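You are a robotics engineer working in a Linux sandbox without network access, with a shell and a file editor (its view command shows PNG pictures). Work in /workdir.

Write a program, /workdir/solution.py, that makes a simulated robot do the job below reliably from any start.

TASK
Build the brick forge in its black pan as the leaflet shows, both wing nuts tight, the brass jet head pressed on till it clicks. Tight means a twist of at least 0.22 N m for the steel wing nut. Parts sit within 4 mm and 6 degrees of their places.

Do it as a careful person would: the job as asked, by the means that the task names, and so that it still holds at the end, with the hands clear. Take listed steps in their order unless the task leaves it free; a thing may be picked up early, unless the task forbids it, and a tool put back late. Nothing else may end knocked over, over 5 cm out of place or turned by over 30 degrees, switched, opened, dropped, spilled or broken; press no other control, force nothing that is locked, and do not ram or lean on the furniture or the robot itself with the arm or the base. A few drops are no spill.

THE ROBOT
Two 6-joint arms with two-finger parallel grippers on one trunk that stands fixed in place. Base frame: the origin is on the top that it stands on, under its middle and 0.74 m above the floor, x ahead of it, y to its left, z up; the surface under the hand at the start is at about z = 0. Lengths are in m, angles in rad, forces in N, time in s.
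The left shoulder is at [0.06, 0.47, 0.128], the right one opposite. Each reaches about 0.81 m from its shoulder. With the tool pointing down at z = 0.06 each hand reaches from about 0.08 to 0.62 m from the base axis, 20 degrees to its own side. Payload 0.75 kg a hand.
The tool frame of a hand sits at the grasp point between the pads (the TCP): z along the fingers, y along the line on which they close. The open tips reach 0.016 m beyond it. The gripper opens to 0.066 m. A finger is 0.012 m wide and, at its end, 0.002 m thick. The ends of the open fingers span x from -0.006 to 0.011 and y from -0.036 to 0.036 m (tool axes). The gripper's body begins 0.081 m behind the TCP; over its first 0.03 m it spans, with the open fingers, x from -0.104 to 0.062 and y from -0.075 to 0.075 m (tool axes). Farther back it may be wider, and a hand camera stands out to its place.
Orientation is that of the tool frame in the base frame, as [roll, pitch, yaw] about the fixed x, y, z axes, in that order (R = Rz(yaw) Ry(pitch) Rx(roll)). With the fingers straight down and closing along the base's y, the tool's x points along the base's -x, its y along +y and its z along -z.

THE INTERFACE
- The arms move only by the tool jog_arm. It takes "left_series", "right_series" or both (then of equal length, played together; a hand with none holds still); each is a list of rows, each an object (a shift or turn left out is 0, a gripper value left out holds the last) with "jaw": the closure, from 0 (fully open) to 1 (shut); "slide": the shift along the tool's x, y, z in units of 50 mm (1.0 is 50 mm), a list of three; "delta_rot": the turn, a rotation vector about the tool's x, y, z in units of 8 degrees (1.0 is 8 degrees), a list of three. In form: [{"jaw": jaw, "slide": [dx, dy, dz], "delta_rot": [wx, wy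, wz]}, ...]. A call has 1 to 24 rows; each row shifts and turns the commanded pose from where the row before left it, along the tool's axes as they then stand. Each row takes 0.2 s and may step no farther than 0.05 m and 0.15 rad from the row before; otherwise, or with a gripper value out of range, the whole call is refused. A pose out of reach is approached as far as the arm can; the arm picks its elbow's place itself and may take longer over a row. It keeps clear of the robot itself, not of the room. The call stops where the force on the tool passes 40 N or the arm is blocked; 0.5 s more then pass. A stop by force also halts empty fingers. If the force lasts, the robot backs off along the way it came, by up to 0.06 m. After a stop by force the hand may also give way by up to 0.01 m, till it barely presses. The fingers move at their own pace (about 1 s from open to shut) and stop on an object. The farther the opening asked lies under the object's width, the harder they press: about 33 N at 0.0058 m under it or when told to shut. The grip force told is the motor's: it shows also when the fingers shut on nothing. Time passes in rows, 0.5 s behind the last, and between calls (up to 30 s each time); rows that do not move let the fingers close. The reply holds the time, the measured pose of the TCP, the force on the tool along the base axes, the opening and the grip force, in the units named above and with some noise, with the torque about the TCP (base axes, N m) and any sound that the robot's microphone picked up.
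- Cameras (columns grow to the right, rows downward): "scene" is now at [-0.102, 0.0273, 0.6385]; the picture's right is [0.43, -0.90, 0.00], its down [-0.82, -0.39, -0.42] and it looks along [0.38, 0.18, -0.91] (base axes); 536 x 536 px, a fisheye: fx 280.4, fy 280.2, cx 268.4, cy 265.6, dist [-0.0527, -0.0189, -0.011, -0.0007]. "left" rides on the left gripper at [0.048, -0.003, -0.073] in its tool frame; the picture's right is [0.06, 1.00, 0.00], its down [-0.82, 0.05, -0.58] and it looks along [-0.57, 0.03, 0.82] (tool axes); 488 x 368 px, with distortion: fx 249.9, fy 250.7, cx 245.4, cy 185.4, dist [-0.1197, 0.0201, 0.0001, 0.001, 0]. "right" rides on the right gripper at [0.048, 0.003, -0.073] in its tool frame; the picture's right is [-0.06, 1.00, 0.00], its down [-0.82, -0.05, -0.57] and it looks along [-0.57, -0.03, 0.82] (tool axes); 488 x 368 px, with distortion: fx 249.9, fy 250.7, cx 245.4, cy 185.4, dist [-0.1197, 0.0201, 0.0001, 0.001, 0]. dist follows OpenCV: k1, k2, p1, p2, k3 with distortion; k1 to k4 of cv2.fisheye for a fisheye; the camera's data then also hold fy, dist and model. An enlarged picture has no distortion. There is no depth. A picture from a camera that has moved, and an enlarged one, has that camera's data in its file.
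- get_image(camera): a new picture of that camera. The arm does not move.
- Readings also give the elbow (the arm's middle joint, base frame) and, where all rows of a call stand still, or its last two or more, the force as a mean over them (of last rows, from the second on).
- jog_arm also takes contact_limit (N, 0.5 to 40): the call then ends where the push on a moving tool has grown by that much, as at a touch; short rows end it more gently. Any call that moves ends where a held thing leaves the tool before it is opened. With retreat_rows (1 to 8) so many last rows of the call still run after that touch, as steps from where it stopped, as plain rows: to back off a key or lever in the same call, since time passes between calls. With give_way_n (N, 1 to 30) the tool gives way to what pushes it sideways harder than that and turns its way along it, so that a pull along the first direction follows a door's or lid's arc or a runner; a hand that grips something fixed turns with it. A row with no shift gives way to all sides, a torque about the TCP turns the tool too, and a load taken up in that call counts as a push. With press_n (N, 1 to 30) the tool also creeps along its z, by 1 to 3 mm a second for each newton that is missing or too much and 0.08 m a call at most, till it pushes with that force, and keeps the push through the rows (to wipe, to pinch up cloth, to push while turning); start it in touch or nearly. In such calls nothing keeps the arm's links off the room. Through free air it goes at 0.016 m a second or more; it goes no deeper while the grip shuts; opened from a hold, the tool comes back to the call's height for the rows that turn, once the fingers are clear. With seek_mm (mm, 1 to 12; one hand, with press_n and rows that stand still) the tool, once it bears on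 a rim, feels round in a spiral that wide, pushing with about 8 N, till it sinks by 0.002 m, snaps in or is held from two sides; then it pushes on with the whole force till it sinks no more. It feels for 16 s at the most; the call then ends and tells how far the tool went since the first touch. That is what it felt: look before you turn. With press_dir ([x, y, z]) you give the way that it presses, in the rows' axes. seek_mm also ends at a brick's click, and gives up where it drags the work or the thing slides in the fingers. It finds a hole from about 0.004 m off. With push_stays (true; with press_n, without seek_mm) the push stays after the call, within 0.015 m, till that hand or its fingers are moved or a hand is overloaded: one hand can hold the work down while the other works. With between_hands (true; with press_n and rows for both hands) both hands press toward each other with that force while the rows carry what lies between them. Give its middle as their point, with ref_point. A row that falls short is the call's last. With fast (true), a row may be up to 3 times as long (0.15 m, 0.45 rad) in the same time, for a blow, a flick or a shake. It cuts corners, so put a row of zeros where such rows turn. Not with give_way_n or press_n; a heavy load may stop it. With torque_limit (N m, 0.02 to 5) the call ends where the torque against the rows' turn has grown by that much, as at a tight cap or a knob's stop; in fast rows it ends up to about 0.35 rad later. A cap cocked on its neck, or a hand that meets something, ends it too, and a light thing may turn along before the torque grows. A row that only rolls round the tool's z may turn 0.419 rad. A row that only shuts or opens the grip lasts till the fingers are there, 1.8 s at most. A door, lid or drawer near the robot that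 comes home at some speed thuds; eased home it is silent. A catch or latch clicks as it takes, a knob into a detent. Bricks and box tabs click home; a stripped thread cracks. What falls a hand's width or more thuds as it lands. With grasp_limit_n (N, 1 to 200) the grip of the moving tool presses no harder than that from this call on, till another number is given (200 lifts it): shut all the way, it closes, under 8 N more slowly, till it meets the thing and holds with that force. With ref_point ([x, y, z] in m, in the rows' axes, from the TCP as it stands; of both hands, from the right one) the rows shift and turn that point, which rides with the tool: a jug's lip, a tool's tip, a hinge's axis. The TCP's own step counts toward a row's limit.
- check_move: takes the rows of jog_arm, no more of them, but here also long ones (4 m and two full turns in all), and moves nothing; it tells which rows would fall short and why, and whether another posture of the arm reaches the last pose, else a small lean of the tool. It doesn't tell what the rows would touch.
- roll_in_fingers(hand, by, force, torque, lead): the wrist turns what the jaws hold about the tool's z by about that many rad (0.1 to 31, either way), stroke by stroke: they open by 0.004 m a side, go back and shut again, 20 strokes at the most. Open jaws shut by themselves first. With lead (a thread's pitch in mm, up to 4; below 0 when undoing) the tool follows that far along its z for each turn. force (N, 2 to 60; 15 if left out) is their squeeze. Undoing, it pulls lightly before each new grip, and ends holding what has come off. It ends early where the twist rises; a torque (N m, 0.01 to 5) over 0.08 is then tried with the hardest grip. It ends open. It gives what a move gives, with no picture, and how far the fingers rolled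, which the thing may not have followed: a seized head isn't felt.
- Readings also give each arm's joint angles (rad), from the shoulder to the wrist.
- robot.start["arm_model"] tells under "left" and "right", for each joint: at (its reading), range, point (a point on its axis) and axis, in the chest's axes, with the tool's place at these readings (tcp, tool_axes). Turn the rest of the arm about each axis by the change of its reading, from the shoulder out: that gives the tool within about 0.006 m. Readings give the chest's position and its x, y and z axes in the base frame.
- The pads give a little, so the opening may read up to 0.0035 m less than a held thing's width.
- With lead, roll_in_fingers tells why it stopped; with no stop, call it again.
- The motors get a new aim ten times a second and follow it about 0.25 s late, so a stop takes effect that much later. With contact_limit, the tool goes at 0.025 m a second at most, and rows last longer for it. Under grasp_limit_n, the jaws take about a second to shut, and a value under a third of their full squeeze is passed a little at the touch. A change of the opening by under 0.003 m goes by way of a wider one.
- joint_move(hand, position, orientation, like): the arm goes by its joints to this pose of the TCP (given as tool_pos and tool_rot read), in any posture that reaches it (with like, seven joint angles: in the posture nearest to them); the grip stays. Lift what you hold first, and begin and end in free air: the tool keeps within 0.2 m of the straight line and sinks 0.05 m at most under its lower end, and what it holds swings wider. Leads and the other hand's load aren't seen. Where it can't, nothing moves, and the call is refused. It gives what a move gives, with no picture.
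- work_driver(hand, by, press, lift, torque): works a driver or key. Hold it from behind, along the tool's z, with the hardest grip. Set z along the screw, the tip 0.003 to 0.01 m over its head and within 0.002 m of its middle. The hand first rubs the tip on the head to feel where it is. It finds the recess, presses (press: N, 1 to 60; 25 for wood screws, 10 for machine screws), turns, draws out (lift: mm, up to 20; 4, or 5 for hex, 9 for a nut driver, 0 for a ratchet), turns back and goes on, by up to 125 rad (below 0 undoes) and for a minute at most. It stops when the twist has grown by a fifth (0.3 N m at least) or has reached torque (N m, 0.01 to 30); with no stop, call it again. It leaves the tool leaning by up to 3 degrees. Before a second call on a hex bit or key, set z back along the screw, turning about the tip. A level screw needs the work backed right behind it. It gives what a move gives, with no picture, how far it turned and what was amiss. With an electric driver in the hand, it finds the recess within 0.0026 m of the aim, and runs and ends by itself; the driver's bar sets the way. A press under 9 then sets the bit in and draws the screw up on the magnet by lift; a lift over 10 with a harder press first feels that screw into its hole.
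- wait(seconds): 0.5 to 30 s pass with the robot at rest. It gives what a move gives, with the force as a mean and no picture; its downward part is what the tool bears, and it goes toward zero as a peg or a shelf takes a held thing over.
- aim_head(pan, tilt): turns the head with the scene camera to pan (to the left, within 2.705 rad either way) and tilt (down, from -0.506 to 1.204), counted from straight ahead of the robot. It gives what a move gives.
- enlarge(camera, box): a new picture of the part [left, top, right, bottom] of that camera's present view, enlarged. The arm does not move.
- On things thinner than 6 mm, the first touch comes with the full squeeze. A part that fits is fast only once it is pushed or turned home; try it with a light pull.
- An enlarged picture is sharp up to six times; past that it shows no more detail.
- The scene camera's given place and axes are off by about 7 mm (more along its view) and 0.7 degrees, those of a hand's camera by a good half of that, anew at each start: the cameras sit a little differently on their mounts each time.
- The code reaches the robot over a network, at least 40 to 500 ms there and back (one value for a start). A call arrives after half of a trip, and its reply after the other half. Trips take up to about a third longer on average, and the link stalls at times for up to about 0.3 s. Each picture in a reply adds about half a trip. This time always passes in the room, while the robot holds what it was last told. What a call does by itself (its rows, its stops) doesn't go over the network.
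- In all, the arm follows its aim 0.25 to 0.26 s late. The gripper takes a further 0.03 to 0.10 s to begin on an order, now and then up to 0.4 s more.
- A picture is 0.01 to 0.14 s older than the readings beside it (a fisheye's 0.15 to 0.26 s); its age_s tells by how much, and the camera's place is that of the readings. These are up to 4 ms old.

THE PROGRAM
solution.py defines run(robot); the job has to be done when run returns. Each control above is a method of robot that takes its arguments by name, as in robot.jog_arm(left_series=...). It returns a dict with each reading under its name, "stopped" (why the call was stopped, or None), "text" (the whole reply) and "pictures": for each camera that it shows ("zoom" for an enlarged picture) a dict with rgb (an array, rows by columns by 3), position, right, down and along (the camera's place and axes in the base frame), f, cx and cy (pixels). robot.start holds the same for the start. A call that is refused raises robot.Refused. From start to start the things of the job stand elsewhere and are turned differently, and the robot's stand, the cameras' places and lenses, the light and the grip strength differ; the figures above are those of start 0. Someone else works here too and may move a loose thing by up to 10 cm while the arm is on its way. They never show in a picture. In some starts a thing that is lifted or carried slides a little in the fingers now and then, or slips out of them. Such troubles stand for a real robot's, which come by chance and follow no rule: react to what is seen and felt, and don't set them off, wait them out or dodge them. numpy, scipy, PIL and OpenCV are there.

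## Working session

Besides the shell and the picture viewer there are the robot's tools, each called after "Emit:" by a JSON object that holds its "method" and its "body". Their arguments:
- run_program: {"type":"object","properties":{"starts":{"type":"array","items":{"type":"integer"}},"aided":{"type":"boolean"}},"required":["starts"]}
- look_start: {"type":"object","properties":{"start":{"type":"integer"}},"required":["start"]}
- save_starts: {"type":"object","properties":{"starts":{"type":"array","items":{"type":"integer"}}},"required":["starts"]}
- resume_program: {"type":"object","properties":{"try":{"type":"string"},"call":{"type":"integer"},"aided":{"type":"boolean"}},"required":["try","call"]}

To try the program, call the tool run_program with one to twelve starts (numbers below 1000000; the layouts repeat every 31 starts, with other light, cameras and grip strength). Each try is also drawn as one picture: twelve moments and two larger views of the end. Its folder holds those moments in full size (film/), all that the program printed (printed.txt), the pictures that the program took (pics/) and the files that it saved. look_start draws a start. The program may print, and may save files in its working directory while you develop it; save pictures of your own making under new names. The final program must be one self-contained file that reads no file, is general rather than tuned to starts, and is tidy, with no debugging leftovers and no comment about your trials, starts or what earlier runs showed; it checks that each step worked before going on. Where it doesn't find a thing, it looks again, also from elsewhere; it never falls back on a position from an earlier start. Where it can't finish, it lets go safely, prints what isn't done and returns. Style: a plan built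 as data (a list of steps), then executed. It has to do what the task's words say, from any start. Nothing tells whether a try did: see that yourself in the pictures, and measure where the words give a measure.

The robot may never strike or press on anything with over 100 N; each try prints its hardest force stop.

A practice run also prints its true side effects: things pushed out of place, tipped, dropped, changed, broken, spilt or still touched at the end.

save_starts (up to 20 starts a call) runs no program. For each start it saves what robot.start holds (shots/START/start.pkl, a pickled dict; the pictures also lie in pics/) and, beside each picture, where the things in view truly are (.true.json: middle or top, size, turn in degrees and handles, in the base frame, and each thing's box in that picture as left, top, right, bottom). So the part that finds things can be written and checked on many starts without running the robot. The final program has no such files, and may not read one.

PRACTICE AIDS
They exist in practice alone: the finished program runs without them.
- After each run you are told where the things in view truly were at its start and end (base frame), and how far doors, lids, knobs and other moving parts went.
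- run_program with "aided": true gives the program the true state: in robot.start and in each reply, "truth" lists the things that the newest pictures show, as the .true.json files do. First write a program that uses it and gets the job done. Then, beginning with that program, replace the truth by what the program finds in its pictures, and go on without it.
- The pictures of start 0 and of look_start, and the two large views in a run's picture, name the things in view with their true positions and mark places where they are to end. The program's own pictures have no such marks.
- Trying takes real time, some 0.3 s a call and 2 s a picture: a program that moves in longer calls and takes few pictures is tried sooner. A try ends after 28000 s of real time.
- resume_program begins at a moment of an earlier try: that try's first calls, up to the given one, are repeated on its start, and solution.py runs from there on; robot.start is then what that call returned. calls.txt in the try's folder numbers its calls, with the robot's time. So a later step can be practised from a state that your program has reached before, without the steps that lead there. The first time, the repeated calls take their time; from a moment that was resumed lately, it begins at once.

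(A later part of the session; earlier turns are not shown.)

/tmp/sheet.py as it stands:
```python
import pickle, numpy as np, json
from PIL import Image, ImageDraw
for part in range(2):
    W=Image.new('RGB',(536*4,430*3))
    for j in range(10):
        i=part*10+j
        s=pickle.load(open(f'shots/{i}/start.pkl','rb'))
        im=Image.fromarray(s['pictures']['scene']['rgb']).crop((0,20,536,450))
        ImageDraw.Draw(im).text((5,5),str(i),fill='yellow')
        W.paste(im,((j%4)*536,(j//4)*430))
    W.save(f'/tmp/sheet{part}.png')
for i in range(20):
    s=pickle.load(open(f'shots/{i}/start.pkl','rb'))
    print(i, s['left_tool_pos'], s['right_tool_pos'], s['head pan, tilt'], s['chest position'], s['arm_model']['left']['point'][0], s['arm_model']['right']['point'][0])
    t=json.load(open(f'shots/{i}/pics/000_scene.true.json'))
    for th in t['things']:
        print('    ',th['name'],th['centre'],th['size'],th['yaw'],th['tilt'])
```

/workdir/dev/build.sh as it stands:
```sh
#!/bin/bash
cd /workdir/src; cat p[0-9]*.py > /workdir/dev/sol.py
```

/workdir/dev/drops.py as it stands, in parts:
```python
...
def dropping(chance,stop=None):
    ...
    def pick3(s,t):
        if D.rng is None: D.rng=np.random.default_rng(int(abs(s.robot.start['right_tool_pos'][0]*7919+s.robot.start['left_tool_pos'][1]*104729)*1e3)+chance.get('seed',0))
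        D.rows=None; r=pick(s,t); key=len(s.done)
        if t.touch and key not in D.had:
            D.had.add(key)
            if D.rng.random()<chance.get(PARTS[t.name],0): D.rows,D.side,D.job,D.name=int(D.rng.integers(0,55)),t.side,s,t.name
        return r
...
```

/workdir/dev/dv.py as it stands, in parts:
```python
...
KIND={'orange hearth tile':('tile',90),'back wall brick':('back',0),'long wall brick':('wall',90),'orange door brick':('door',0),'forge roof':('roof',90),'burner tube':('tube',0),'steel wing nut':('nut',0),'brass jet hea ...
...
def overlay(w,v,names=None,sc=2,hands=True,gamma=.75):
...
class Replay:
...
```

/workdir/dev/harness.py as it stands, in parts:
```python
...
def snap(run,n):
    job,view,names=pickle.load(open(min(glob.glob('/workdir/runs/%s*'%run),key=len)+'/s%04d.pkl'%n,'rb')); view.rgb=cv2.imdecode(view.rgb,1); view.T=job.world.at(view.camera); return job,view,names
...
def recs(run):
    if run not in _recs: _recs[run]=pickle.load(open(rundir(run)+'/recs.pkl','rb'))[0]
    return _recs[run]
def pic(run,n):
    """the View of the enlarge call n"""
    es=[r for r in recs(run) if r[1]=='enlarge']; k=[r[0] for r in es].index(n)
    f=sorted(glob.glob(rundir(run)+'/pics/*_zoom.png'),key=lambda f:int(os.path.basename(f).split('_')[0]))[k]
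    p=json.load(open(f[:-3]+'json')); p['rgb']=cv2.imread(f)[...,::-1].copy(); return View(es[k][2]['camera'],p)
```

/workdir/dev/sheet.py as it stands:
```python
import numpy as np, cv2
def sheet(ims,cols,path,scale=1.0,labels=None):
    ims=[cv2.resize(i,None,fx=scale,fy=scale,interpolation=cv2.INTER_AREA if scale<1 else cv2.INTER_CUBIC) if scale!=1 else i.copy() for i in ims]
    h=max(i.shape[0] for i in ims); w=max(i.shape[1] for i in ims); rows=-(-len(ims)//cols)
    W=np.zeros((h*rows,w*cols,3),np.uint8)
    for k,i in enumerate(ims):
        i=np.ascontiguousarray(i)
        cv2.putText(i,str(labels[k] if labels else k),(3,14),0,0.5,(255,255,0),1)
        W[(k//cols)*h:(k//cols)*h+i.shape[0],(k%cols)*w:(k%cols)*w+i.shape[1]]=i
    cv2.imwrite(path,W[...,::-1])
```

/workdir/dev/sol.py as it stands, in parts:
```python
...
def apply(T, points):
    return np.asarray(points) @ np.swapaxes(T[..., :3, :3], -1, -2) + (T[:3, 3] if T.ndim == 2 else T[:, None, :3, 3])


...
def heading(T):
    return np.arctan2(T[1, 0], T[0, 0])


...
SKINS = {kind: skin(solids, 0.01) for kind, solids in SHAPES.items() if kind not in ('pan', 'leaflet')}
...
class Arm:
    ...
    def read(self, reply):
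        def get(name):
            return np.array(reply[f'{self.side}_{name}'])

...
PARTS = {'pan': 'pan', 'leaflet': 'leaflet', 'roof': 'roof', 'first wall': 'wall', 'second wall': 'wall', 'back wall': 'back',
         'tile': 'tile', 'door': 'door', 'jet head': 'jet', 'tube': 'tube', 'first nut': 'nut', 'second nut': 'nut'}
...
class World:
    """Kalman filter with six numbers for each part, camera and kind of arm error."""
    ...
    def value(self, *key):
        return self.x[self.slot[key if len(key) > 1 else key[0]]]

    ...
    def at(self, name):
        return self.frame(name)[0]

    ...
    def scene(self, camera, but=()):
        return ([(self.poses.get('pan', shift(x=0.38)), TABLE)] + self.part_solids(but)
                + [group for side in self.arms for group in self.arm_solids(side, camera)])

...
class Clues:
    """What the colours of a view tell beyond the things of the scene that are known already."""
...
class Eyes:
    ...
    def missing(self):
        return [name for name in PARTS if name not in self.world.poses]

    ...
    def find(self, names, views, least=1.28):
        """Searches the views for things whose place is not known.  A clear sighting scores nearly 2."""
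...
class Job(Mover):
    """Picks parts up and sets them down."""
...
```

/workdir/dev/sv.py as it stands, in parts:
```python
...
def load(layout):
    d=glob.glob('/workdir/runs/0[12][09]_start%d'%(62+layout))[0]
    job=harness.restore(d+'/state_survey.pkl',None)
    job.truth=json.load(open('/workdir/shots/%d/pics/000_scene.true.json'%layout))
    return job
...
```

```bash
cd /workdir/dev; ls; cat harness.py; cat t38.py; cat ed.py; cat run_full.py
```

```text
__pycache__
ba0.py
ba0b.py
ba1.pkl
ba1.py
ba2.pkl
ba2.py
ba3.pkl
ba3.py
build.sh
cams.pkl
drops.py
dv.py
e1.py
e2.py
e3.py
e4.py
ed.py
g2.py
grid.py
harness.py
jl.py
kfit.py
kin0.py
lagfit.py
lagfit2.py
lagfit3.py
lastpics.py
lg.py
lim.py
lim2.py
log.txt
mass.py
mass2.py
p7_old.txt
p7_prev.txt
p7_prev2.txt
plot.py
pull.py
re1.py
right.py
rt.py
run_first5.py
run_full.py
sceneT.pkl
sheet.py
sol.py
survey_truth.pkl
sv.py
t1.py
t10.py
t11.py
t12.py
t13.py
t14.py
t2.py
t20.py
t21.py
t22.py
t23.py
t24.py
t25.py
t26.py
t27.py
t3.py
t30.py
t31.py
t32.py
t33.py
t34.py
t35.py
t36.py
t37.py
t38.py
t4.py
t5.py
t6.py
t7.py
t8.py
t9.py
top.py
topple.py
vis0.py
vs.py
w0.pkl
x1.py
x2.py
x3.py
x4.py
"""wraps the robot for logging; saves overlays and job states"""
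import sys; sys.path.insert(0,'/workdir/dev')
from dv import *
import builtins, traceback
class Log:
    f=None; n=0; t=0; recs=[]
def log(*a):
    if Log.f is None: Log.f=open('log.txt','w')
    builtins.print('[%d %.0f]'%(Log.n,Log.t),*a,file=Log.f,flush=True)
sol.print=log
class Wrap:
    def __init__(s,robot): s._r=robot; s.start=robot.start; s.Refused=robot.Refused; s.truth=robot.start.get('truth')
    def __getattr__(s,name):
        f=getattr(s._r,name)
        def g(**k):
            r=f(**k); Log.n+=1; Log.t=r.get('time_s',Log.t)
            if r.get('truth'): s.truth=r['truth']
            if r.get('stopped'): log('STOPPED',r['stopped'])
            Log.recs.append((Log.n,name,k,{a:b for a,b in r.items() if a!='pictures'}))
            for ln in r['text'].split('\n'):
                if any(w in ln.lower() for w in ('sound','heard','click','thud','crack','short')): log('TEXT',ln[:200])
            return r
        return g
MM=np.r_[[1e3]*3,[1/DEG]*3]
def patch(save=True):
    study=Job.study
    def study2(s,view,names,*a,**k):
        w=s.world
        if save: snapshot(s,view,names)
        fits=study(s,view,names,*a,**k)
        log('look',view.camera,*['| %s %.2f/%d %s'%(n,f.share,f.count,(f.motion*MM).round(1).tolist() if f.share>.3 and np.abs(f.motion*MM).max()>1 else '') for n,f in fits.items()],vs_truth(s,names[-1]) if names[-1]!='pan' else '')
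        if save: cv2.imwrite('v%04d.jpg'%Log.n,overlay(w,view,names,hands=False)[...,::-1])
        return fits
    Job.study=study2
    follow=Arm.follow; Log.moves=[]
    def follow2(s,qs,free=True,**k):
        q0=s.q.copy(); r=follow(s,qs,free,**k)
        Log.moves.append(dict(n=Log.n,side=s.side,q0=q0,aim=np.array(qs)[-1],q=s.q.copy(),cmd=s.command.copy(),way=s.way.copy(),load=s.load,free=free,stop=r,bias=s.bias.copy(),rows=len(qs)))
        e=untwist(inv(pose(p=forward(s.side,s.q)[-1][:3,3]))@forward(s.side,qs[-1])[-1]@inv(pose(forward(s.side,s.q)[-1][:3,:3])))*MM
        log('  mv',s.side,len(qs),'err',e.round(1).tolist(),'F',s.force.tolist(),'' if free else 'contact'); return r
    Arm.follow=follow2
def snapshot(job,view,names):
    r=job.robot; attach(job,None); rgb=view.rgb; lens=job.lens; job.lens={k:v for k,v in lens.items() if k!='rgb'}
    view.rgb=cv2.imencode('.jpg',rgb,[cv2.IMWRITE_JPEG_QUALITY,98,cv2.IMWRITE_JPEG_SAMPLING_FACTOR,cv2.IMWRITE_JPEG_SAMPLING_FACTOR_444])[1]
    pickle.dump((job,view,names),open('s%04d.pkl'%Log.n,'wb')); view.rgb=rgb; attach(job,r)
def snap(run,n):
    job,view,names=pickle.load(open(min(glob.glob('/workdir/runs/%s*'%run),key=len)+'/s%04d.pkl'%n,'rb')); view.rgb=cv2.imdecode(view.rgb,1); view.T=job.world.at(view.camera); return job,view,names
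def checkpoint(job,tag):
    r=job.robot; attach(job,None)
    pickle.dump((job,Log.n),open('state_%s.pkl'%tag,'wb')); attach(job,r); log('CHECKPOINT',tag)
def attach(job,r):
    job.robot=job.world.robot=r
    for a in job.arms.values(): a.robot=r; a.reply={k:v for k,v in a.reply.items() if k!='pictures'}
def restore(path,r):
    job,Log.n=pickle.load(open(path,'rb')); attach(job,r); return job
def guarded(f):
    def run(robot):
        t=time.process_time(); t0=time.strftime('%H:%M:%S')
        try: f(Wrap(robot))
        except Exception: log(traceback.format_exc()); builtins.print(traceback.format_exc()[-600:])
        pickle.dump((Log.recs,getattr(Log,'moves',None)),open('recs.pkl','wb')); builtins.print('cpu %.0f sim %.0f calls %d wall %s-%s'%(time.process_time()-t,Log.t,Log.n,t0,time.strftime('%H:%M:%S')))
    return run
def aided_start(robot):
    job=Job(robot); w=job.world
    put_truth(w,robot.start['truth'])
    return job

def full(resume=None,stop=None):
    """the whole program with a log; resume=(run,tag) goes on from a checkpoint"""
    patch(); carry=sol.carry_out
    def carry2(job,step):
        if stop is not None and len(job.done)>=stop: raise SystemError('stop')
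        log('STEP',step.title)
        try: carry(job,step)
        except Trouble as e:
            if 'tighten' not in step.title: raise
            sol.print('FAILED',e); job.done.append(None); job.recover()
        checkpoint(job,len(job.done))
        t=job.done[-1]
        if t: o=job.offset(t); log('OFFSET',t.name,(o[0]*1e3).round(1).tolist(),(o[1]/DEG).round(1).tolist(),job.turned)
    sol.carry_out=carry2
    pick=Job.pick
    def pick2(s,t):
        log('PICK',t.name,t.side,'cost %.1f lean %.0f open %.3f'%(t.cost,np.arcsin(t.tool[2,0])/DEG,t.opening),'at',s.world.at(t.name)[:3,3].round(3).tolist(),'%.0f'%(heading(s.world.at(t.name))/DEG)); return pick(s,t)
    Job.pick=pick2
    drag=Job.drag
    def drag2(s,t):
        log('PICK DRAG',t.name,t.side,'cost %.1f'%t.cost,'at',s.world.at(t.name)[:3,3].round(3).tolist()); return drag(s,t)
    Job.drag=drag2
    def pr(*a): log('PRINT',*a); builtins.print('[%d]'%Log.n,*a)
    sol.print=pr
    def go(robot):
        if not resume: return sol.run(robot)
        job=restore(min(glob.glob('/workdir/runs/%s*'%resume[0]),key=len)+'/state_%s.pkl'%resume[1],robot)
        for a in job.arms.values(): a.read(robot.start)
        job.frames={s:(0,0,488,368) for s in job.arms}
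        for step in sol.PLAN[len(job.done):]: sol.carry_out(job,step)
        for side in job.arms: job.park(side)
    return guarded(go)
def vs_truth(job,name):
    tr=getattr(job.robot,'truth',None)
    c=[t for t in tr or [] if t['name'] in KIND and KIND[t['name']][0]==PARTS[name]]
    if not c or name not in job.world.poses: return ''
    pts=apply(job.world.at(name),np.vstack([s.edges[0] for s in SHAPES[PARTS[name]]])); loc=np.vstack([s.edges[0] for s in SHAPES[PARTS[name]]])
    mid=apply(job.world.at(name),(loc.max(0)+loc.min(0))/2); t=min(c,key=lambda t:np.linalg.norm(mid-t['centre']))
    return ' TRUE d%s tilt %s/%.0f'%(((mid-t['centre'])*1e3).round().astype(int).tolist(),t['tilt'],tilt(job.world.at(name))/DEG)
_recs={}
def rundir(run): return min(glob.glob('/workdir/runs/%s*'%run),key=len)
def recs(run):
    if run not in _recs: _recs[run]=pickle.load(open(rundir(run)+'/recs.pkl','rb'))[0]
    return _recs[run]
def pic(run,n):
    """the View of the enlarge call n"""
    es=[r for r in recs(run) if r[1]=='enlarge']; k=[r[0] for r in es].index(n)
    f=sorted(glob.glob(rundir(run)+'/pics/*_zoom.png'),key=lambda f:int(os.path.basename(f).split('_')[0]))[k]
    p=json.load(open(f[:-3]+'json')); p['rgb']=cv2.imread(f)[...,::-1].copy(); return View(es[k][2]['camera'],p)
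"""belief after prepare against the truth; replay of the first survey"""
from harness import *
import sys
def report(job,truth,only_bad=True):
    w=job.world; out=[]
    for n in PARTS:
        if n=='pan': continue
        c=[t for t in truth if t['name'] in KIND and KIND[t['name']][0]==PARTS[n]]
        if n not in w.poses: out.append('%s MISSING'%n); continue
        if not c: continue
        loc=SKINS.get(PARTS[n]); 
        if loc is None: continue
        mid=apply(w.at(n),(loc.max(0)+loc.min(0))/2); t=min(c,key=lambda t:np.linalg.norm(mid-t['centre'])); d=(mid-t['centre'])*1e3
        if np.linalg.norm(d)>14 or not only_bad: out.append('%s d%s'%(n,d.round()))
    return out
if __name__=='__main__':
  for run in sys.argv[1:]:
    job=restore(rundir(run)+'/state_1.pkl',None); R=recs(run); truth={}
    print(run,Log.n,report(job,pickle.load(open('/workdir/shots/%d/start.pkl'%(int(run.split('start')[1])%31),'rb')).get('truth') or [t for r in R[:Log.n] if r[0]<Log.n for t in r[3].get('truth') or []]))
p0,p1,p2,p3,p4,p5,p6,p7,p8=sorted(__import__('glob').glob('/workdir/src/p[0-8]*.py'))
def sub(f,a,b,n=1):
    s=open(f).read(); assert s.count(a)==n,(f,a[:80],s.count(a)); open(f,'w').write(s.replace(a,b))
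def between(f,a,b,new):
    """replaces from the start of a up to (not including) b"""
    s=open(f).read(); assert s.count(a)==1,(f,a,s.count(a)); i=s.index(a); j=s.index(b,i+1) if b else len(s); open(f,'w').write(s[:i]+new+s[j:])
import sys; sys.path.insert(0,'/workdir/dev')
from harness import *
run=full()
```

```bash
cd /workdir/dev; cat dv.py | head -80; ls ../runs/038_start57 | head -30; head -40 ../runs/038_start57/log.txt | cut -c1-220; ls ../shots | head -50; ls ../shots/21
```

```text
"""development helpers"""
import pickle,time,json,glob,os
import numpy as np, cv2
from sheet import sheet
import sol
from sol import *
np.set_printoptions(precision=2,suppress=True,linewidth=200)
KIND={'orange hearth tile':('tile',90),'back wall brick':('back',0),'long wall brick':('wall',90),'orange door brick':('door',0),'forge roof':('roof',90),'burner tube':('tube',0),'steel wing nut':('nut',0),'brass jet head':('jet',0),'leaflet':('leaflet',90)}
def truth_poses(truth):
    out=[]
    for t in truth:
        k,a=KIND[t['name']]; out.append((k,planar(*t['centre'][:2],(t['yaw']+a)*DEG,t['foot_top_z'][0]),t))
    return out
def put_truth(w,truth,cov=None):
    for k,T,t in truth_poses(truth):
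        n=next(n for n in PARTS if PARTS[n]==k and n not in w.poses); w.put(n,T,spread(np.array([3,3,.2]),np.array([.1,.1,2])) if cov is None else cov)
def overlay(w,v,names=None,sc=2,hands=True,gamma=.75):
    im=cv2.resize((255*(v.rgb/255.)**gamma).astype(np.uint8),None,fx=sc,fy=sc,interpolation=cv2.INTER_CUBIC)
    def dots(px,c):
        for u in px:
            x,y=np.round((u+.5)*sc-.5).astype(int); im[y:y+1+(sc>1),x:x+1+(sc>1)]=c
    for n in names or w.poses:
        dots(v.edges(w.at(n),SHAPES[PARTS[n]],w.scene(v.camera,[n]),400).pixels,(0,255,255))
    if hands:
        g=np.mgrid[0:v.size[1]:2,0:v.size[0]:2][::-1].reshape(2,-1).T
        d,o,c=v.cast(g.astype(float),[x for s in w.arms for x in w.arm_solids(s,v.camera)])
        o=o.reshape(len(range(0,v.size[1],2)),-1); e=np.zeros(o.shape,bool); e[1:]|=o[1:]!=o[:-1]; e[:,1:]|=o[:,1:]!=o[:,:-1]
        dots(np.maximum(g[e.ravel()]-.5,0),(255,0,255))
    return im
class Replay:
    def __init__(s,start): s.start=start
    def enlarge(s,**k): return s.next
    def check_move(s,**k): return dict(text='')
calls.txt
film
film.png
log.txt
pics
printed.txt
recs.pkl
s0015.pkl
s0018.pkl
s0021.pkl
s0027.pkl
s0029.pkl
s0032.pkl
s0035.pkl
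s0038.pkl
s0043.pkl
s0046.pkl
s0049.pkl
s0052.pkl
s0054.pkl
s0060.pkl
s0063.pkl
s0066.pkl
s0069.pkl
s0084.pkl
s0087.pkl
s0089.pkl
s0094.pkl
s0100.pkl
s0108.pkl
[4 6]   mv left 18 err [-0.8, 0.1, 1.4, -0.0, -0.1, -0.1] F [-0.2, 0.3, -3.1] 
[6 11]   mv right 15 err [-0.5, 0.4, 1.1, -0.0, -0.1, -0.0] F [-0.1, 0.5, -2.5] 
[13 46]   mv right 18 err [3.3, 0.9, -0.1, -0.2, -0.1, -0.4] F [-1.9, -4.5, -2.5] 
[14 47]   mv right 1 err [-0.5, -0.2, -0.4, 0.1, -0.2, 0.4] F [-3.0, -4.4, -1.8] 
[15 47] look right | pan 0.89/112 [10.5, -27.4, -3.9, -4.0, -0.1, -0.9] 
[16 51]   mv right 7 err [-1.4, -0.1, 0.1, 0.1, 0.1, 0.3] F [3.2, 4.5, 1.7] 
[17 51]   mv right 1 err [-0.3, 0.8, -0.1, -0.1, 0.2, -0.1] F [3.7, 4.9, 2.4] 
[18 51] look right | pan 0.89/144 [-2.1, 2.4, -3.0, -0.4, 0.8, -0.1] 
[19 56]   mv right 7 err [0.8, -0.5, -0.7, -0.1, -0.0, 0.3] F [-3.5, -2.9, -2.0] 
[20 56]   mv right 1 err [-0.8, -0.2, 0.8, -0.0, 0.1, -0.2] F [-0.7, -0.7, 1.0] 
[21 56] look right | pan 0.85/134  
[23 64]   mv right 14 err [0.3, -0.9, 2.4, 0.1, -0.3, -0.1] F [0.3, -0.2, -1.6] 
[24 64]   mv right 1 err [0.8, 0.8, -0.3, 0.1, -0.1, 0.0] F [-2.2, 0.2, -3.7] 
[26 72]   mv left 16 err [1.8, 0.7, 0.6, -0.2, 0.0, 0.0] F [-5.0, 7.5, -3.9] 
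[27 72] look left | pan 0.79/132 [-3.8, 5.3, -6.3, 2.8, -0.0, -2.5] 
[28 76]   mv left 6 err [-1.5, 1.4, -0.2, 0.2, -0.1, -0.0] F [2.6, -6.0, 1.7] 
[29 76] look left | pan 0.84/140 [5.5, -2.8, 0.4, 0.1, 0.0, -0.1] 
[30 79]   mv left 6 err [-0.3, -0.8, -0.5, -0.4, 0.1, 0.1] F [-2.9, 6.1, -3.2] 
[31 80]   mv left 1 err [-0.1, 1.6, -0.2, 0.3, 0.0, -0.2] F [3.6, -9.3, 3.8] 
[32 80] look left | pan 0.89/133 [4.4, -0.9, 1.4, 0.1, -0.6, -0.1] 
[33 84]   mv left 13 err [-1.0, -1.7, -0.3, -0.0, -0.1, -0.4] F [8.0, -3.1, 2.4] 
[34 85]   mv left 1 err [0.4, 1.8, -0.2, 0.1, 0.2, 0.1] F [8.8, -3.6, 3.2] 
[35 85] look left | pan 0.44/88 [-2.7, -1.6, 2.8, -0.2, 0.2, -0.2] 
[36 104]   mv left 11 err [-0.3, -1.2, 1.8, 0.0, -0.1, -0.0] F [-0.3, -0.6, -1.5] 
[37 109]   mv right 12 err [-0.6, -0.1, -0.5, 0.2, -0.0, 0.1] F [-6.8, -2.6, -2.9] 
[38 109] look right | pan 0.72/135 [-2.1, 5.9, 3.2, 0.1, 0.4, 0.1] 
[39 118]   mv right 11 err [0.3, -0.7, 0.9, 0.0, -0.1, -0.4] F [0.4, 1.4, -2.0] 
[40 118]   mv right 1 err [0.6, 1.2, -0.2, -0.1, 0.1, 0.5] F [-1.5, 0.9, -1.1] 
[41 120]   mv left 3 err [-2.5, 0.1, -0.6, -0.1, 0.3, 0.0] F [0.0, 0.5, 2.5] 
[42 121]   mv left 2 err [-0.4, 0.8, 1.2, -0.1, -0.3, 0.0] F [1.0, 0.6, 2.1] 
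[43 121] look left 
[44 127]   mv left 7 err [2.5, -0.1, -0.1, 0.0, 0.1, -0.2] F [-4.7, 1.4, -2.2] 
[45 128]   mv left 1 err [0.3, 0.4, -0.1, -0.1, 0.1, 0.2] F [-5.9, 0.6, -3.0] 
[46 128] look left | pan 0.35/15 [0.2, 0.8, -1.3, 0.1, -0.0, 0.0] 
[47 134]   mv left 9 err [-0.3, 1.8, 0.3, -0.1, -0.1, 0.5] F [-4.5, 2.8, -2.4] 
[48 134]   mv left 1 err [-1.3, 0.5, 0.5, -0.1, -0.1, -0.3] F [4.7, -5.1, 1.4] 
[49 134] look left | pan 0.55/108 [-0.6, -1.8, 1.3, -0.1, 0.0, -0.1] 
[50 145]   mv left 9 err [0.0, 1.7, 0.7, 0.3, 0.2, -0.3] F [1.6, -4.1, 0.9] 
[51 146]   mv left 1 err [0.1, -1.0, -0.1, -0.3, 0.0, 0.3] F [1.6, -3.1, 0.2] 
[52 146] look left | pan 0.73/43 [0.9, 2.8, -1.3, 0.1, -0.0, 0.0] 
0
1
10
11
12
13
14
15
16
17
18
19
2
20
21
22
23
24
25
26
27
28
29
3
30
4
5
6
7
8
9
pics
start.pkl
```

```bash
cd /workdir; ls runs | tr '\n' ' ' | cut -c1-4000; grep -E "PICK|PRINT|OFFSET|STEP" runs/038_start57/log.txt | cut -c1-200 | head -40
```

```text
002_start0 003_start0 004_start0 005_start0 006_start0 007_start32 007_start33 007_start34 007_start35 007_start37 007_start39 008_start0 009_start0 010_start0 011_start0 012_start0 013_start0 014_start0 015_start0 016_start0 017_start0 018_start0 019_start62 019_start63 019_start64 019_start65 019_start66 019_start67 019_start68 019_start69 019_start70 019_start71 020_start72 020_start73 020_start74 020_start75 020_start76 020_start77 020_start78 020_start79 020_start80 020_start81 021_start0 022_start0 023_start0 024_start1 024_start13 024_start2 024_start3 025_start2 026_start1 026_start10 026_start11 026_start12 026_start13 026_start14 026_start15 026_start3 026_start4 026_start5 026_start8 026_start9 027_start1 027_start10 027_start11 027_start12 027_start13 027_start14 027_start15 027_start3 027_start4 027_start5 027_start8 027_start9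 028_start9 029_start0 029_start16 029_start6 029_start7 030_start37 030_start48 031_start7 032_start100 032_start102 032_start105 032_start106 032_start107 032_start109 032_start110 032_start111 032_start112 032_start93 032_start95 032_start99 034_start2 034_start20 034_start22 034_start24 034_start27 034_start28 035_start2 036_start2 037_start2 038_start126 038_start51 038_start52 038_start53 038_start54 038_start55 038_start56 038_start57 038_start58 038_start59 038_start60 038_start61 
[69 182] STEP make room around the pan
[69 182] STEP lay the hearth tile
[77 182] PICK tile left cost 1.4 lean -0 open 0.066 at [0.163, 0.086, -0.0] -2
[109 239] PICK tile right cost 1.1 lean -0 open 0.066 at [0.14, 0.059, -0.0] 135
[152 293] OFFSET tile [-0.7, -0.8, -0.7] [-0.1, 0.1, 0.0] {}
[152 293] STEP stand the back wall
[152 293] PICK back wall left cost 0.6 lean -0 open 0.052 at [0.447, 0.22, 0.0] 103
[184 341] PICK back wall right cost 0.3 lean -20 open 0.052 at [0.2, 0.09, -0.0] 90
[321 499] PRINT stand the back wall: the back wall does not go down into its place
[346 542] PICK back wall right cost 0.6 lean -34 open 0.052 at [0.199, 0.0, 0.0] 91
[479 707] PRINT stand the back wall: the back wall does not go down into its place
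[504 751] PICK back wall right cost 0.6 lean -20 open 0.052 at [0.199, 0.024, 0.0] 90
[603 864] PRINT stand the back wall: the back wall does not go down into its place
[629 909] PICK back wall right cost 0.8 lean -34 open 0.052 at [0.227, 0.122, 0.0] 45
[740 1040] PRINT stand the back wall: the back wall does not go down into its place
[766 1087] PICK back wall right cost 0.9 lean -20 open 0.052 at [0.212, 0.105, 0.0] 45
[818 1157] PRINT stand the back wall: the right arm was short of reach
[826 1183] PRINT stand the back wall: the right arm was stopped in row 15 (right hand): the arm was blocked; the commanded pose is now the measured one
[850 1222] PICK back wall right cost 1.1 lean -34 open 0.052 at [0.197, 0.004, 0.0] 92
[969 1349] PRINT stand the back wall: the back wall does not go down into its place
[994 1392] PICK back wall right cost 1.1 lean -20 open 0.052 at [0.199, 0.024, 0.0] 90
[1105 1513] PRINT stand the back wall: the back wall does not go down into its place
[1105 1513] PRINT Stopped: could not stand the back wall.  Not done: stand the back wall, stand the right wall, stand the left wall, lay the roof on, start the left wing nut, run the left wing nut dow
```

```bash
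cd /workdir/dev; cat > t39.py <<'E'
"""replay of the first survey of runs, against the truth"""
from harness import *
import sys
def truth_of(layout):
    out={}
    for f in glob.glob('/workdir/shots/%d/pics/*.true.json'%layout):
        d=json.load(open(f)); 
        for t in (d if isinstance(d,list) else d.get('things',d.get('truth'))): out[(t['name'],tuple(np.round(t['centre'],3)))]=t
    return list(out.values())
def setup(run):
    layout=int(run.split('start')[1])%31
    start=pickle.load(open('/workdir/shots/%d/start.pkl'%layout,'rb')); job=Job(Replay(start)); R=recs(run)
    es=[r[0] for r in R if r[1]=='enlarge'][:6]
    last=[r for r in R if r[0]<es[0] and 'left_tool_pos' in r[3]][-1][3]
    for a in job.arms.values(): a.read(last)
    views=[pic(run,n) for n in es]; job.world.head=views[0].told
    truth={}
    for r in R[:14]:
        for t in r[3].get('truth') or []: truth[(t['name'],tuple(np.round(t['centre'],2)))]=t
    return job,views,list(truth.values()) or truth_of(layout)
def nearest(truth,kind,T):
    loc=SKINS[kind]; mid=apply(T,(loc.max(0)+loc.min(0))/2)
    t=min((t for t in truth if t['name'] in KIND),key=lambda t:np.linalg.norm(mid-t['centre']))
    return KIND[t['name']][0],np.linalg.norm(mid-t['centre'])*1e3
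if __name__=='__main__':
  for run in sys.argv[1:]:
    job,views,truth=setup(run); t0=time.process_time()
    job.find(['pan'],views); job.find(job.missing(),views); out=[]
    for n in PARTS:
        if n in('pan','leaflet'): continue
        if n not in job.world.poses: out.append(n+' MISSING'); continue
        k,d=nearest(truth,PARTS[n],job.world.at(n))
        if k!=PARTS[n] or d>15: out.append('%s is %s %.0f'%(n,k,d))
    print(run,'%.0fs'%(time.process_time()-t0),out,flush=True)
E
export OMP_NUM_THREADS=1 OPENBLAS_NUM_THREADS=1; bash build.sh; ls ../shots/26/pics; python t39.py 038_start57 038_start51
```

```text
000_left.json
000_left.png
000_left.true.json
000_right.json
000_right.png
000_right.true.json
000_scene.json
000_scene.png
000_scene.true.json
038_start57 91s ['first wall MISSING', 'second wall MISSING', 'back wall MISSING', 'tube MISSING', 'first nut MISSING', 'second nut MISSING']
038_start51 43s []
```

```bash
cd /workdir/dev; top -bn1 | head -12; export OMP_NUM_THREADS=1 OPENBLAS_NUM_THREADS=1; cat sheet.py; cat > /tmp/q.py <<'E'
import sys; sys.path.insert(0,'/workdir/dev')
from t39 import *
job,views,truth=setup('038_start57')
ims=[v.rgb for v in views]
cv2.imwrite('/tmp/a.png',np.vstack([np.hstack([cv2.resize(i,(536,536)) for i in ims[:3]]),np.hstack([cv2.resize(i,(536,536)) for i in ims[3:]])])[...,::-1])
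for t in truth: print(t['name'],t['centre'],t['yaw'])
E
python /tmp/q.py; sed -n 41,60p ../runs/038_start57/log.txt | cut -c1-200
```

```text
top - 06:59:17 up 12:54,  0 users,  load average: 0.75, 0.45, 0.41
Tasks: 72 total, 1 running, 71 sleep, 0 d-sleep, 0 stopped, 0 zombie
%Cpu(s):  0.0 us,  2.4 sy,  0.0 ni, 95.2 id,  0.0 wa,  0.0 hi,  0.0 si,  2.4 st 
MiB Mem :   3987.3 total,   3503.1 free,    396.5 used,    345.5 buff/cache     
MiB Swap:      0.0 total,      0.0 free,      0.0 used.   3590.8 avail Mem 

  PID USER      PR  NI    VIRT    RES    SHR S  %CPU  %MEM     TIME+ COMMAND
    1 root      10 -10   69564  14852  10052 S   0.0   0.4   5:16.24 process_a+
    2 root      20   0       0      0      0 S   0.0   0.0   0:00.00 kthreadd
    3 root      20   0       0      0      0 S   0.0   0.0   0:00.00 pool_work+
    4 root       0 -20       0      0      0 I   0.0   0.0   0:00.00 kworker/R+
    5 root       0 -20       0      0      0 I   0.0   0.0   0:00.00 kworker/R+
import numpy as np, cv2
def sheet(ims,cols,path,scale=1.0,labels=None):
    ims=[cv2.resize(i,None,fx=scale,fy=scale,interpolation=cv2.INTER_AREA if scale<1 else cv2.INTER_CUBIC) if scale!=1 else i.copy() for i in ims]
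    h=max(i.shape[0] for i in ims); w=max(i.shape[1] for i in ims); rows=-(-len(ims)//cols)
    W=np.zeros((h*rows,w*cols,3),np.uint8)
    for k,i in enumerate(ims):
        i=np.ascontiguousarray(i)
        cv2.putText(i,str(labels[k] if labels else k),(3,14),0,0.5,(255,255,0),1)
        W[(k//cols)*h:(k//cols)*h+i.shape[0],(k%cols)*w:(k%cols)*w+i.shape[1]]=i
    cv2.imwrite(path,W[...,::-1])
orange hearth tile [0.155, 0.086, 0.013] -92.0
back wall brick [0.344, 0.167, 0.043] -74.0
long wall brick [0.436, 0.229, 0.043] 13.0
long wall brick [0.069, 0.253, 0.043] 8.0
orange door brick [0.3, -0.572, 0.028] 132.0
forge roof [0.389, -0.297, 0.031] -78.0
burner tube [0.201, -0.138, 0.058] 27.0
steel wing nut [0.503, 0.023, 0.013] 58.0
steel wing nut [0.248, 0.292, 0.013] 49.0
brass jet head [0.22, -0.423, 0.033] -87.0
leaflet [0.632, -0.356, 0.133] -90.0
[53 151]   mv left 9 err [0.5, 0.8, -0.6, -0.0, 0.1, -0.2] F [1.5, -1.9, 0.8] 
[54 151] look left | pan 0.73/28 [-1.0, -0.6, 0.5, -0.1, 0.0, -0.0] 
[56 161]   mv left 14 err [0.7, -0.6, 0.9, 0.1, -0.1, 0.2] F [-2.5, -0.7, -3.3] 
[57 162]   mv left 1 err [0.2, 0.3, -0.4, 0.1, -0.1, -0.0] F [-3.0, -1.1, -3.3] 
[58 164]   mv right 3 err [0.5, -0.0, -3.3, 0.1, 0.0, -0.1] F [0.4, 0.7, 1.8] 
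[59 164]   mv right 2 err [0.1, 0.0, 0.9, -0.1, 0.2, 0.1] F [1.5, 0.7, 2.1] 
[60 164] look right 
[61 170]   mv right 7 err [0.5, -0.5, -0.2, -0.1, 0.1, 0.3] F [-5.0, -0.9, -3.3] 
[62 171]   mv right 1 err [-0.4, -0.7, -0.4, -0.1, 0.1, -0.1] F [-4.8, -0.6, -1.9] 
[63 171] look right | pan 0.76/24 [0.3, 1.1, 1.5, 0.1, -0.0, 0.0] 
[64 174]   mv right 9 err [-0.9, 0.6, 0.6, 0.2, -0.1, -0.4] F [-4.2, -4.5, -3.2] 
[65 175]   mv right 1 err [-1.5, -0.2, 0.1, 0.1, 0.1, 0.2] F [5.8, 5.0, 1.7] 
[66 175] look right | pan 0.89/130  
[67 181]   mv right 9 err [-0.7, -0.9, 1.0, 0.1, 0.0, 0.3] F [1.8, 5.1, 1.1] 
[68 182]   mv right 1 err [0.3, -0.6, 0.1, -0.2, 0.1, 0.1] F [1.7, 3.7, 0.9] 
[69 182] look right | pan 0.91/82 [1.6, -3.3, 0.5, 0.0, -0.1, -0.1] 
[69 182] STEP make room around the pan
[69 182] CHECKPOINT 1
[69 182] STEP lay the hearth tile
[70 182] TEXT right hand would fall short: row 2, 3 (row 2: joint 6 at its end (1 is at the shoulder); short by 0.127 m and 0.576 rad; another posture of the arm reaches the last pose)
```

View /tmp/a.png

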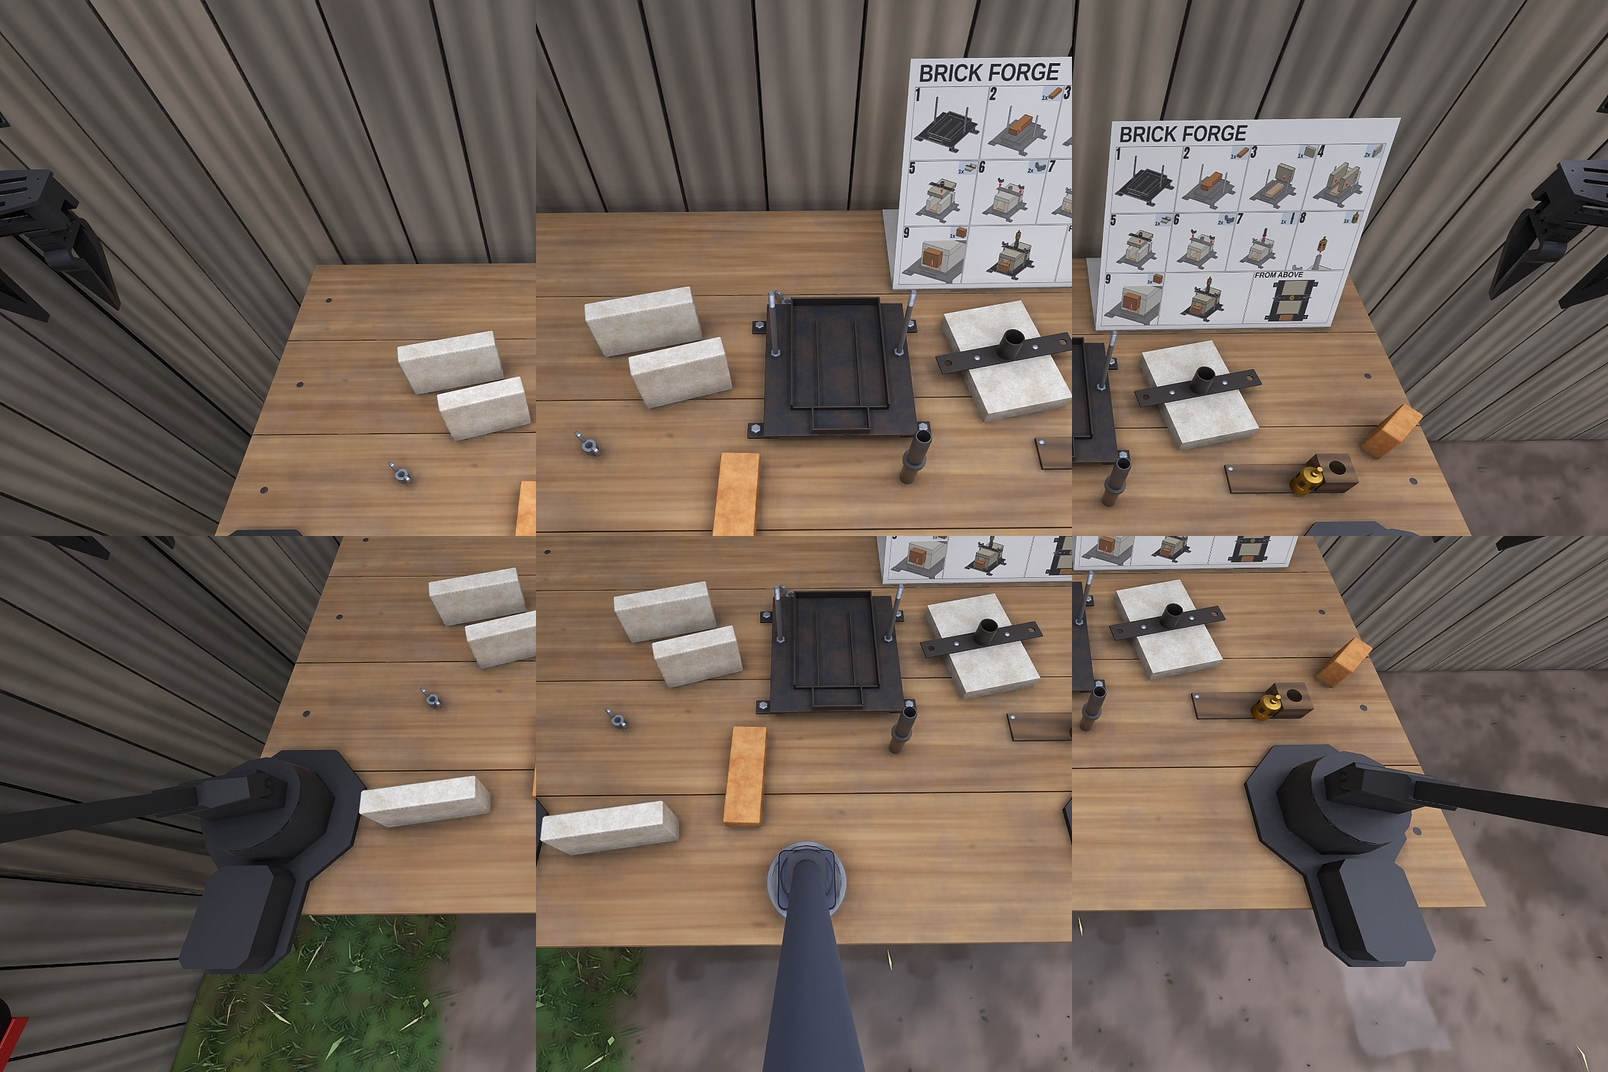

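```bash
cd /workdir/dev; export OMP_NUM_THREADS=1 OPENBLAS_NUM_THREADS=1; cat > /tmp/q.py <<'E'
import sys; sys.path.insert(0,'/workdir/dev')
from t39 import *
for n in (15,35,69):
    j,_,_=snap('038_start57',n); print(n,j.missing(),{k:j.world.at(k)[:2,3].round(3).tolist() for k in j.world.poses if 'wall' in k})
job,views,truth=setup('038_start57')
job.find(['pan'],views); print(job.world.at('pan')[:3,3]*1e3, job.world.value('scene')*MM)
w=job.world
for v in views: v.T=w.at('scene') if 0 else v.T
print([np.abs(v.told-views[0].told).max().round(3) for v in views])
src=[Clues(v,w.scene('scene')) for v in views]
ims=[]
for c in src:
    im=np.zeros(c.view.rgb.shape,np.uint8); names=list(COLOURS)
    im[c.seen[names.index('wood')]]=(120,80,40); im[c.seen[names.index('white')]]=(255,255,255); im[c.seen[names.index('orange')]]=(255,120,0); im[c.seen[names.index('black')]]=(0,0,160)
    ims.append(im)
cv2.imwrite('/tmp/a.png',np.vstack([np.hstack([cv2.resize(i,(536,536)) for i in ims[:3]]),np.hstack([cv2.resize(i,(536,536)) for i in ims[3:]])])[...,::-1])
E
python /tmp/q.py
```

```text
15 ['first wall', 'second wall', 'tube', 'first nut', 'second nut'] {'back wall': [0.436, 0.219]}
35 ['first wall', 'second wall', 'tube', 'first nut', 'second nut'] {'back wall': [0.442, 0.218]}
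69 ['second wall', 'tube'] {'back wall': [0.444, 0.219], 'first wall': [0.353, 0.156]}
[386.86 -49.05  -0.  ] [  0.63  -2.98 -10.79   0.21  -0.07   0.09]
[np.float64(0.0), np.float64(0.0), np.float64(0.0), np.float64(0.0), np.float64(0.0), np.float64(0.0)]
```

View /tmp/a.png

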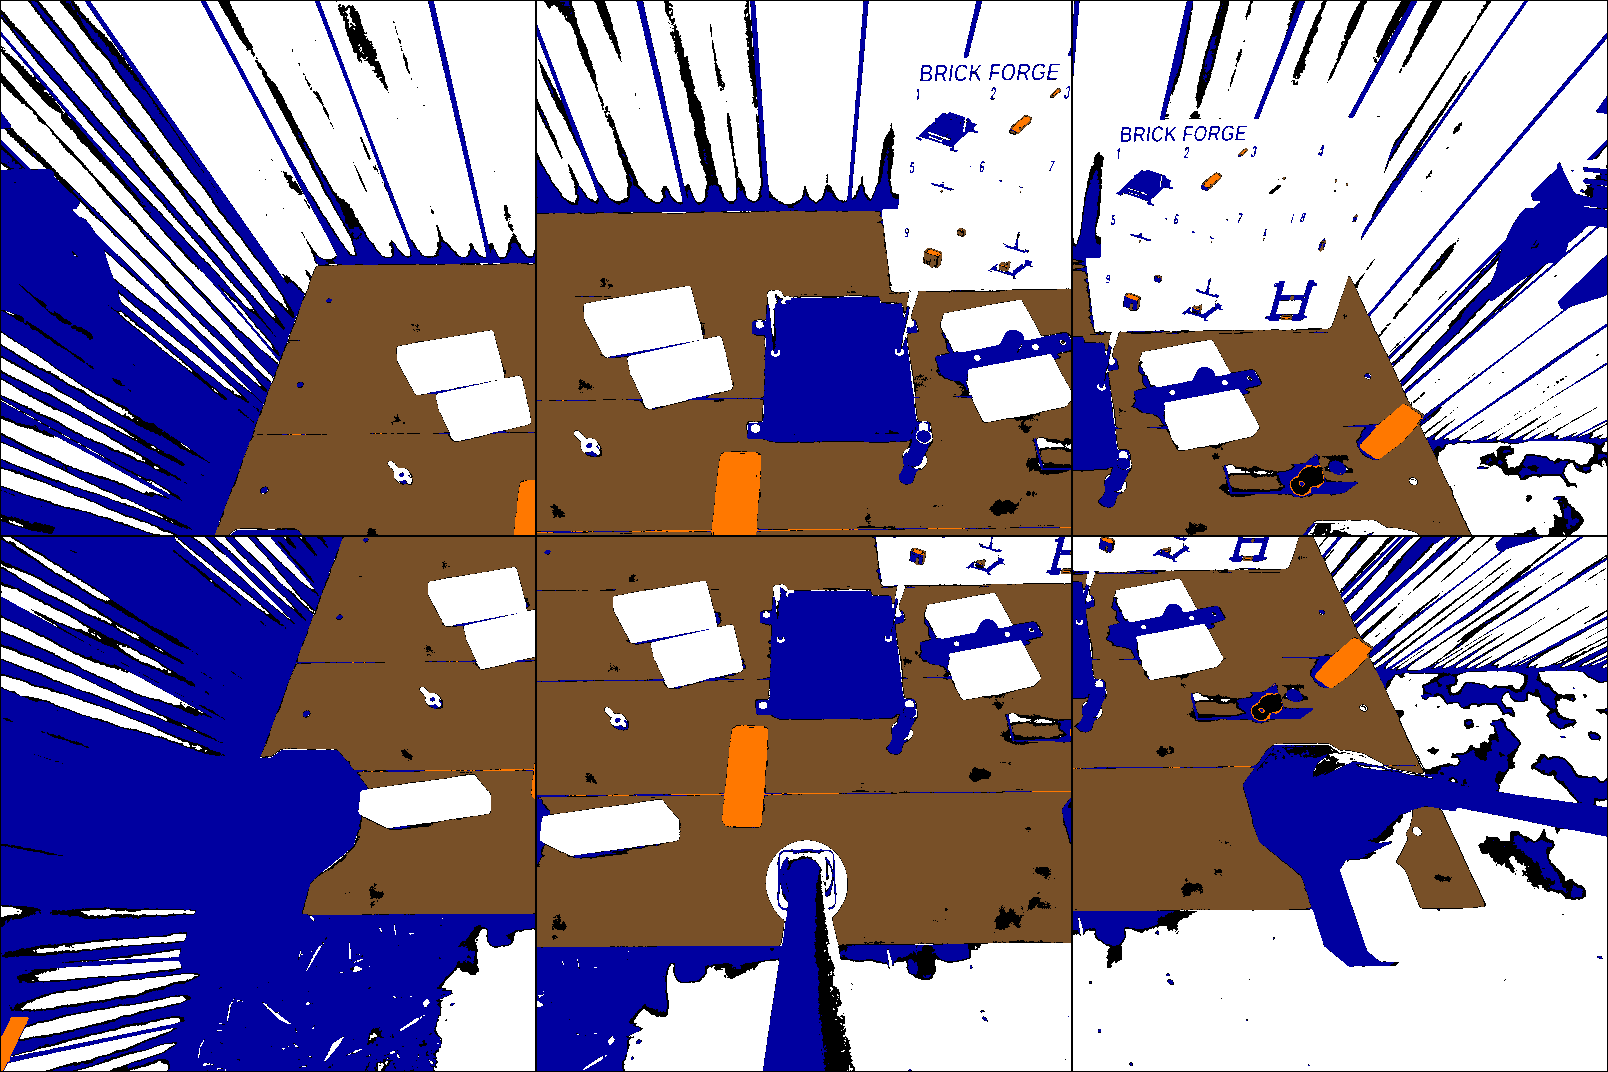

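```bash
cd /workdir/dev; export OMP_NUM_THREADS=1 OPENBLAS_NUM_THREADS=1; cat > /tmp/q.py <<'E'
import sys; sys.path.insert(0,'/workdir/dev')
from t39 import *
job,views,truth=setup('038_start57'); w=job.world
m=World.measure
def m2(s,view,name,need=0.5):
    f=m(s,view,name,need)
    print('  ',name,views.index(view),s.at(name)[:3,3].round(3)*1e3,'%.0f'%(heading(s.at(name))/DEG),f and '%.2f/%d %s'%(f.share,f.count,(f.motion*MM).round(1)),'' if need>1 else 'LEARN cam %s'%(s.value('scene')*MM)); return f
World.measure=m2
for n in ['pan','leaflet','roof','first wall']: job.find([n],views)
print(np.sqrt(np.diag(w.P)[w.slot['scene']])*MM)
sheet([overlay(w,v,sc=1,hands=False) for v in views],3,'/tmp/a.png')
E
python /tmp/q.py
```

```text
   pan 4 [374. -52.   0.] 0 0.72/103 [ 12.8   2.8 -12.6   0.   -0.    0.4] 
   pan 1 [374. -52.   0.] 0 0.63/119 [ 10.1   2.7 -11.    0.2  -0.4   0.6] 
   pan 4 [386. -48.   0.] 0 0.73/107 [  1.1  -1.3 -13.1  -0.1   0.1   0.4] 
   pan 4 [370. -40.   0.] 0 0.72/103 [ 17.4  -9.4 -13.2  -0.3  -0.1   0.3] 
   pan 4 [370. -64.   0.] -5 0.72/104 [ 15.2  16.3 -12.    0.3  -0.1   5.4] 
   pan 1 [386. -52.   0.] 0 0.65/118 [ -2.1   2.6 -10.9   0.2  -0.2   0.6] 
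   pan 1 [378. -40.   0.] 0 0.64/116 [  5.9  -9.5 -10.7   0.1  -0.3   0.5] 
   pan 1 [370. -64.   0.] -5 0.64/119 [ 12.6  16.  -10.8   0.4  -0.4   5.7] 
   pan 4 [387. -49.  -0.] 0 0.73/102 [ -0.6   0.2 -12.7  -0.1   0.2   0.2] LEARN cam [  0.63  -2.98 -10.79   0.21  -0.07   0.09]
   leaflet 2 [ 634. -356.    0.] 0 0.92/83 [-1.8  2.8 -0.3 -0.1  0.2  1. ] 
   leaflet 2 [ 646. -344.    0.] 6 0.90/87 [-14.5  -7.9  -0.4  -0.1   0.2  -5. ] 
   leaflet 2 [ 642. -324.    0.] 12 0.84/95 [-15.6 -26.5  -0.2  -0.    0.1 -10.9] 
   leaflet 2 [ 642. -368.    0.] 9 0.89/87 [-6.9 15.8 -0.6 -0.1  0.2 -8. ] 
   leaflet 1 [ 626. -332.    0.] 3 0.85/50 [  1.7 -21.    1.6  -0.1  -0.1  -2.2] 
   leaflet 1 [ 630. -344.    0.] 0 0.74/58 [ 0.6 -8.8  0.7 -0.1 -0.   1.1] 
   leaflet 1 [ 618. -344.    0.] -3 0.74/55 [ 9.1 -8.6  2.8 -0.3 -0.1  3.6] 
   leaflet 1 [ 594. -332.    0.] 15 0.53/55 [-12.5 -10.3  -2.    0.3   0.  -12.6] 
   leaflet 2 [ 632. -353.   -0.] 1 0.92/82 [-0.2  0.1 -0.1 -0.1  0.1  0. ] LEARN cam [  0.78  -1.88 -10.24   0.33  -0.1    0.14]
   roof 5 [ 390. -300.    0.] 15 0.94/148 [ 2.5  4.3 -0.1 -0.  -0.  -2.5] 
   roof 2 [ 390. -300.    0.] 15 0.92/149 [ 2.5  4.2 -0.1 -0.   0.  -2.6] 
   roof 4 [ 390. -296.    0.] 15 0.93/149 [ 1.6  0.4 -0.1 -0.   0.  -2.6] 
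   roof 1 [ 390. -296.    0.] 15 0.94/132 [ 1.3  0.4 -0.1 -0.   0.  -2.6] 
   roof 0 [418. 208.   0.] 30 0.22/155 [ -4.8  -8.1  -0.4  -0.   -0.  -14.1] 
   roof 4 [418. 208.   0.] 30 0.20/166 [ -4.6  -8.3  -0.4  -0.   -0.  -14.1] 
   roof 2 [ 386. -288.    0.] 15 0.92/148 [ 3.3 -8.3 -0.1 -0.1  0.  -2.6] 
   roof 5 [ 386. -288.    0.] 7 0.94/148 [ 4.3 -7.7 -0.  -0.1  0.   4.9] 
   roof 5 [ 391. -295.   -0.] 12 0.94/148 [-0.   0.1 -0.  -0.   0.  -0. ] LEARN cam [  0.91  -1.9  -10.37   0.33  -0.11   0.16]
   first wall 0 [394. 184.   0.] 52 0.24/112 [-8.2 -7.5 -0.6 -0.   0.  -2.1] 
   first wall 0 [390. 196.   0.] 52 0.09/133 [-0.1  0.7 -0.1 -0.  -0.  -6.3] 
   first wall 4 [394. 184.   0.] 52 0.24/110 [-7.2 -6.  -0.3 -0.  -0.  -0.2] 
   first wall 4 [390. 196.   0.] 52 0.12/131 [-4.  -5.1 -0.4 -0.   0.  -7. ] 
   first wall 0 [386. 216.   0.] 52 0.24/116 [ 3.6 18.5  0.8  0.  -0.   1.6] 
   first wall 1 [386. 192.   0.] 45 0.10/146 [ 4.7  2.9  0.3 -0.  -0.  -6.4] 
   first wall 1 [394. 180.   0.] 52 0.24/112 [ -6.5 -11.1  -0.6  -0.    0.   -8.1] 
   first wall 1 [390. 208.   0.] 60 0.28/168 [21.  -7.4  2.8  0.1 -0.2 21. ] 
[4.67 3.71 2.52 0.22 0.23 0.41]
```

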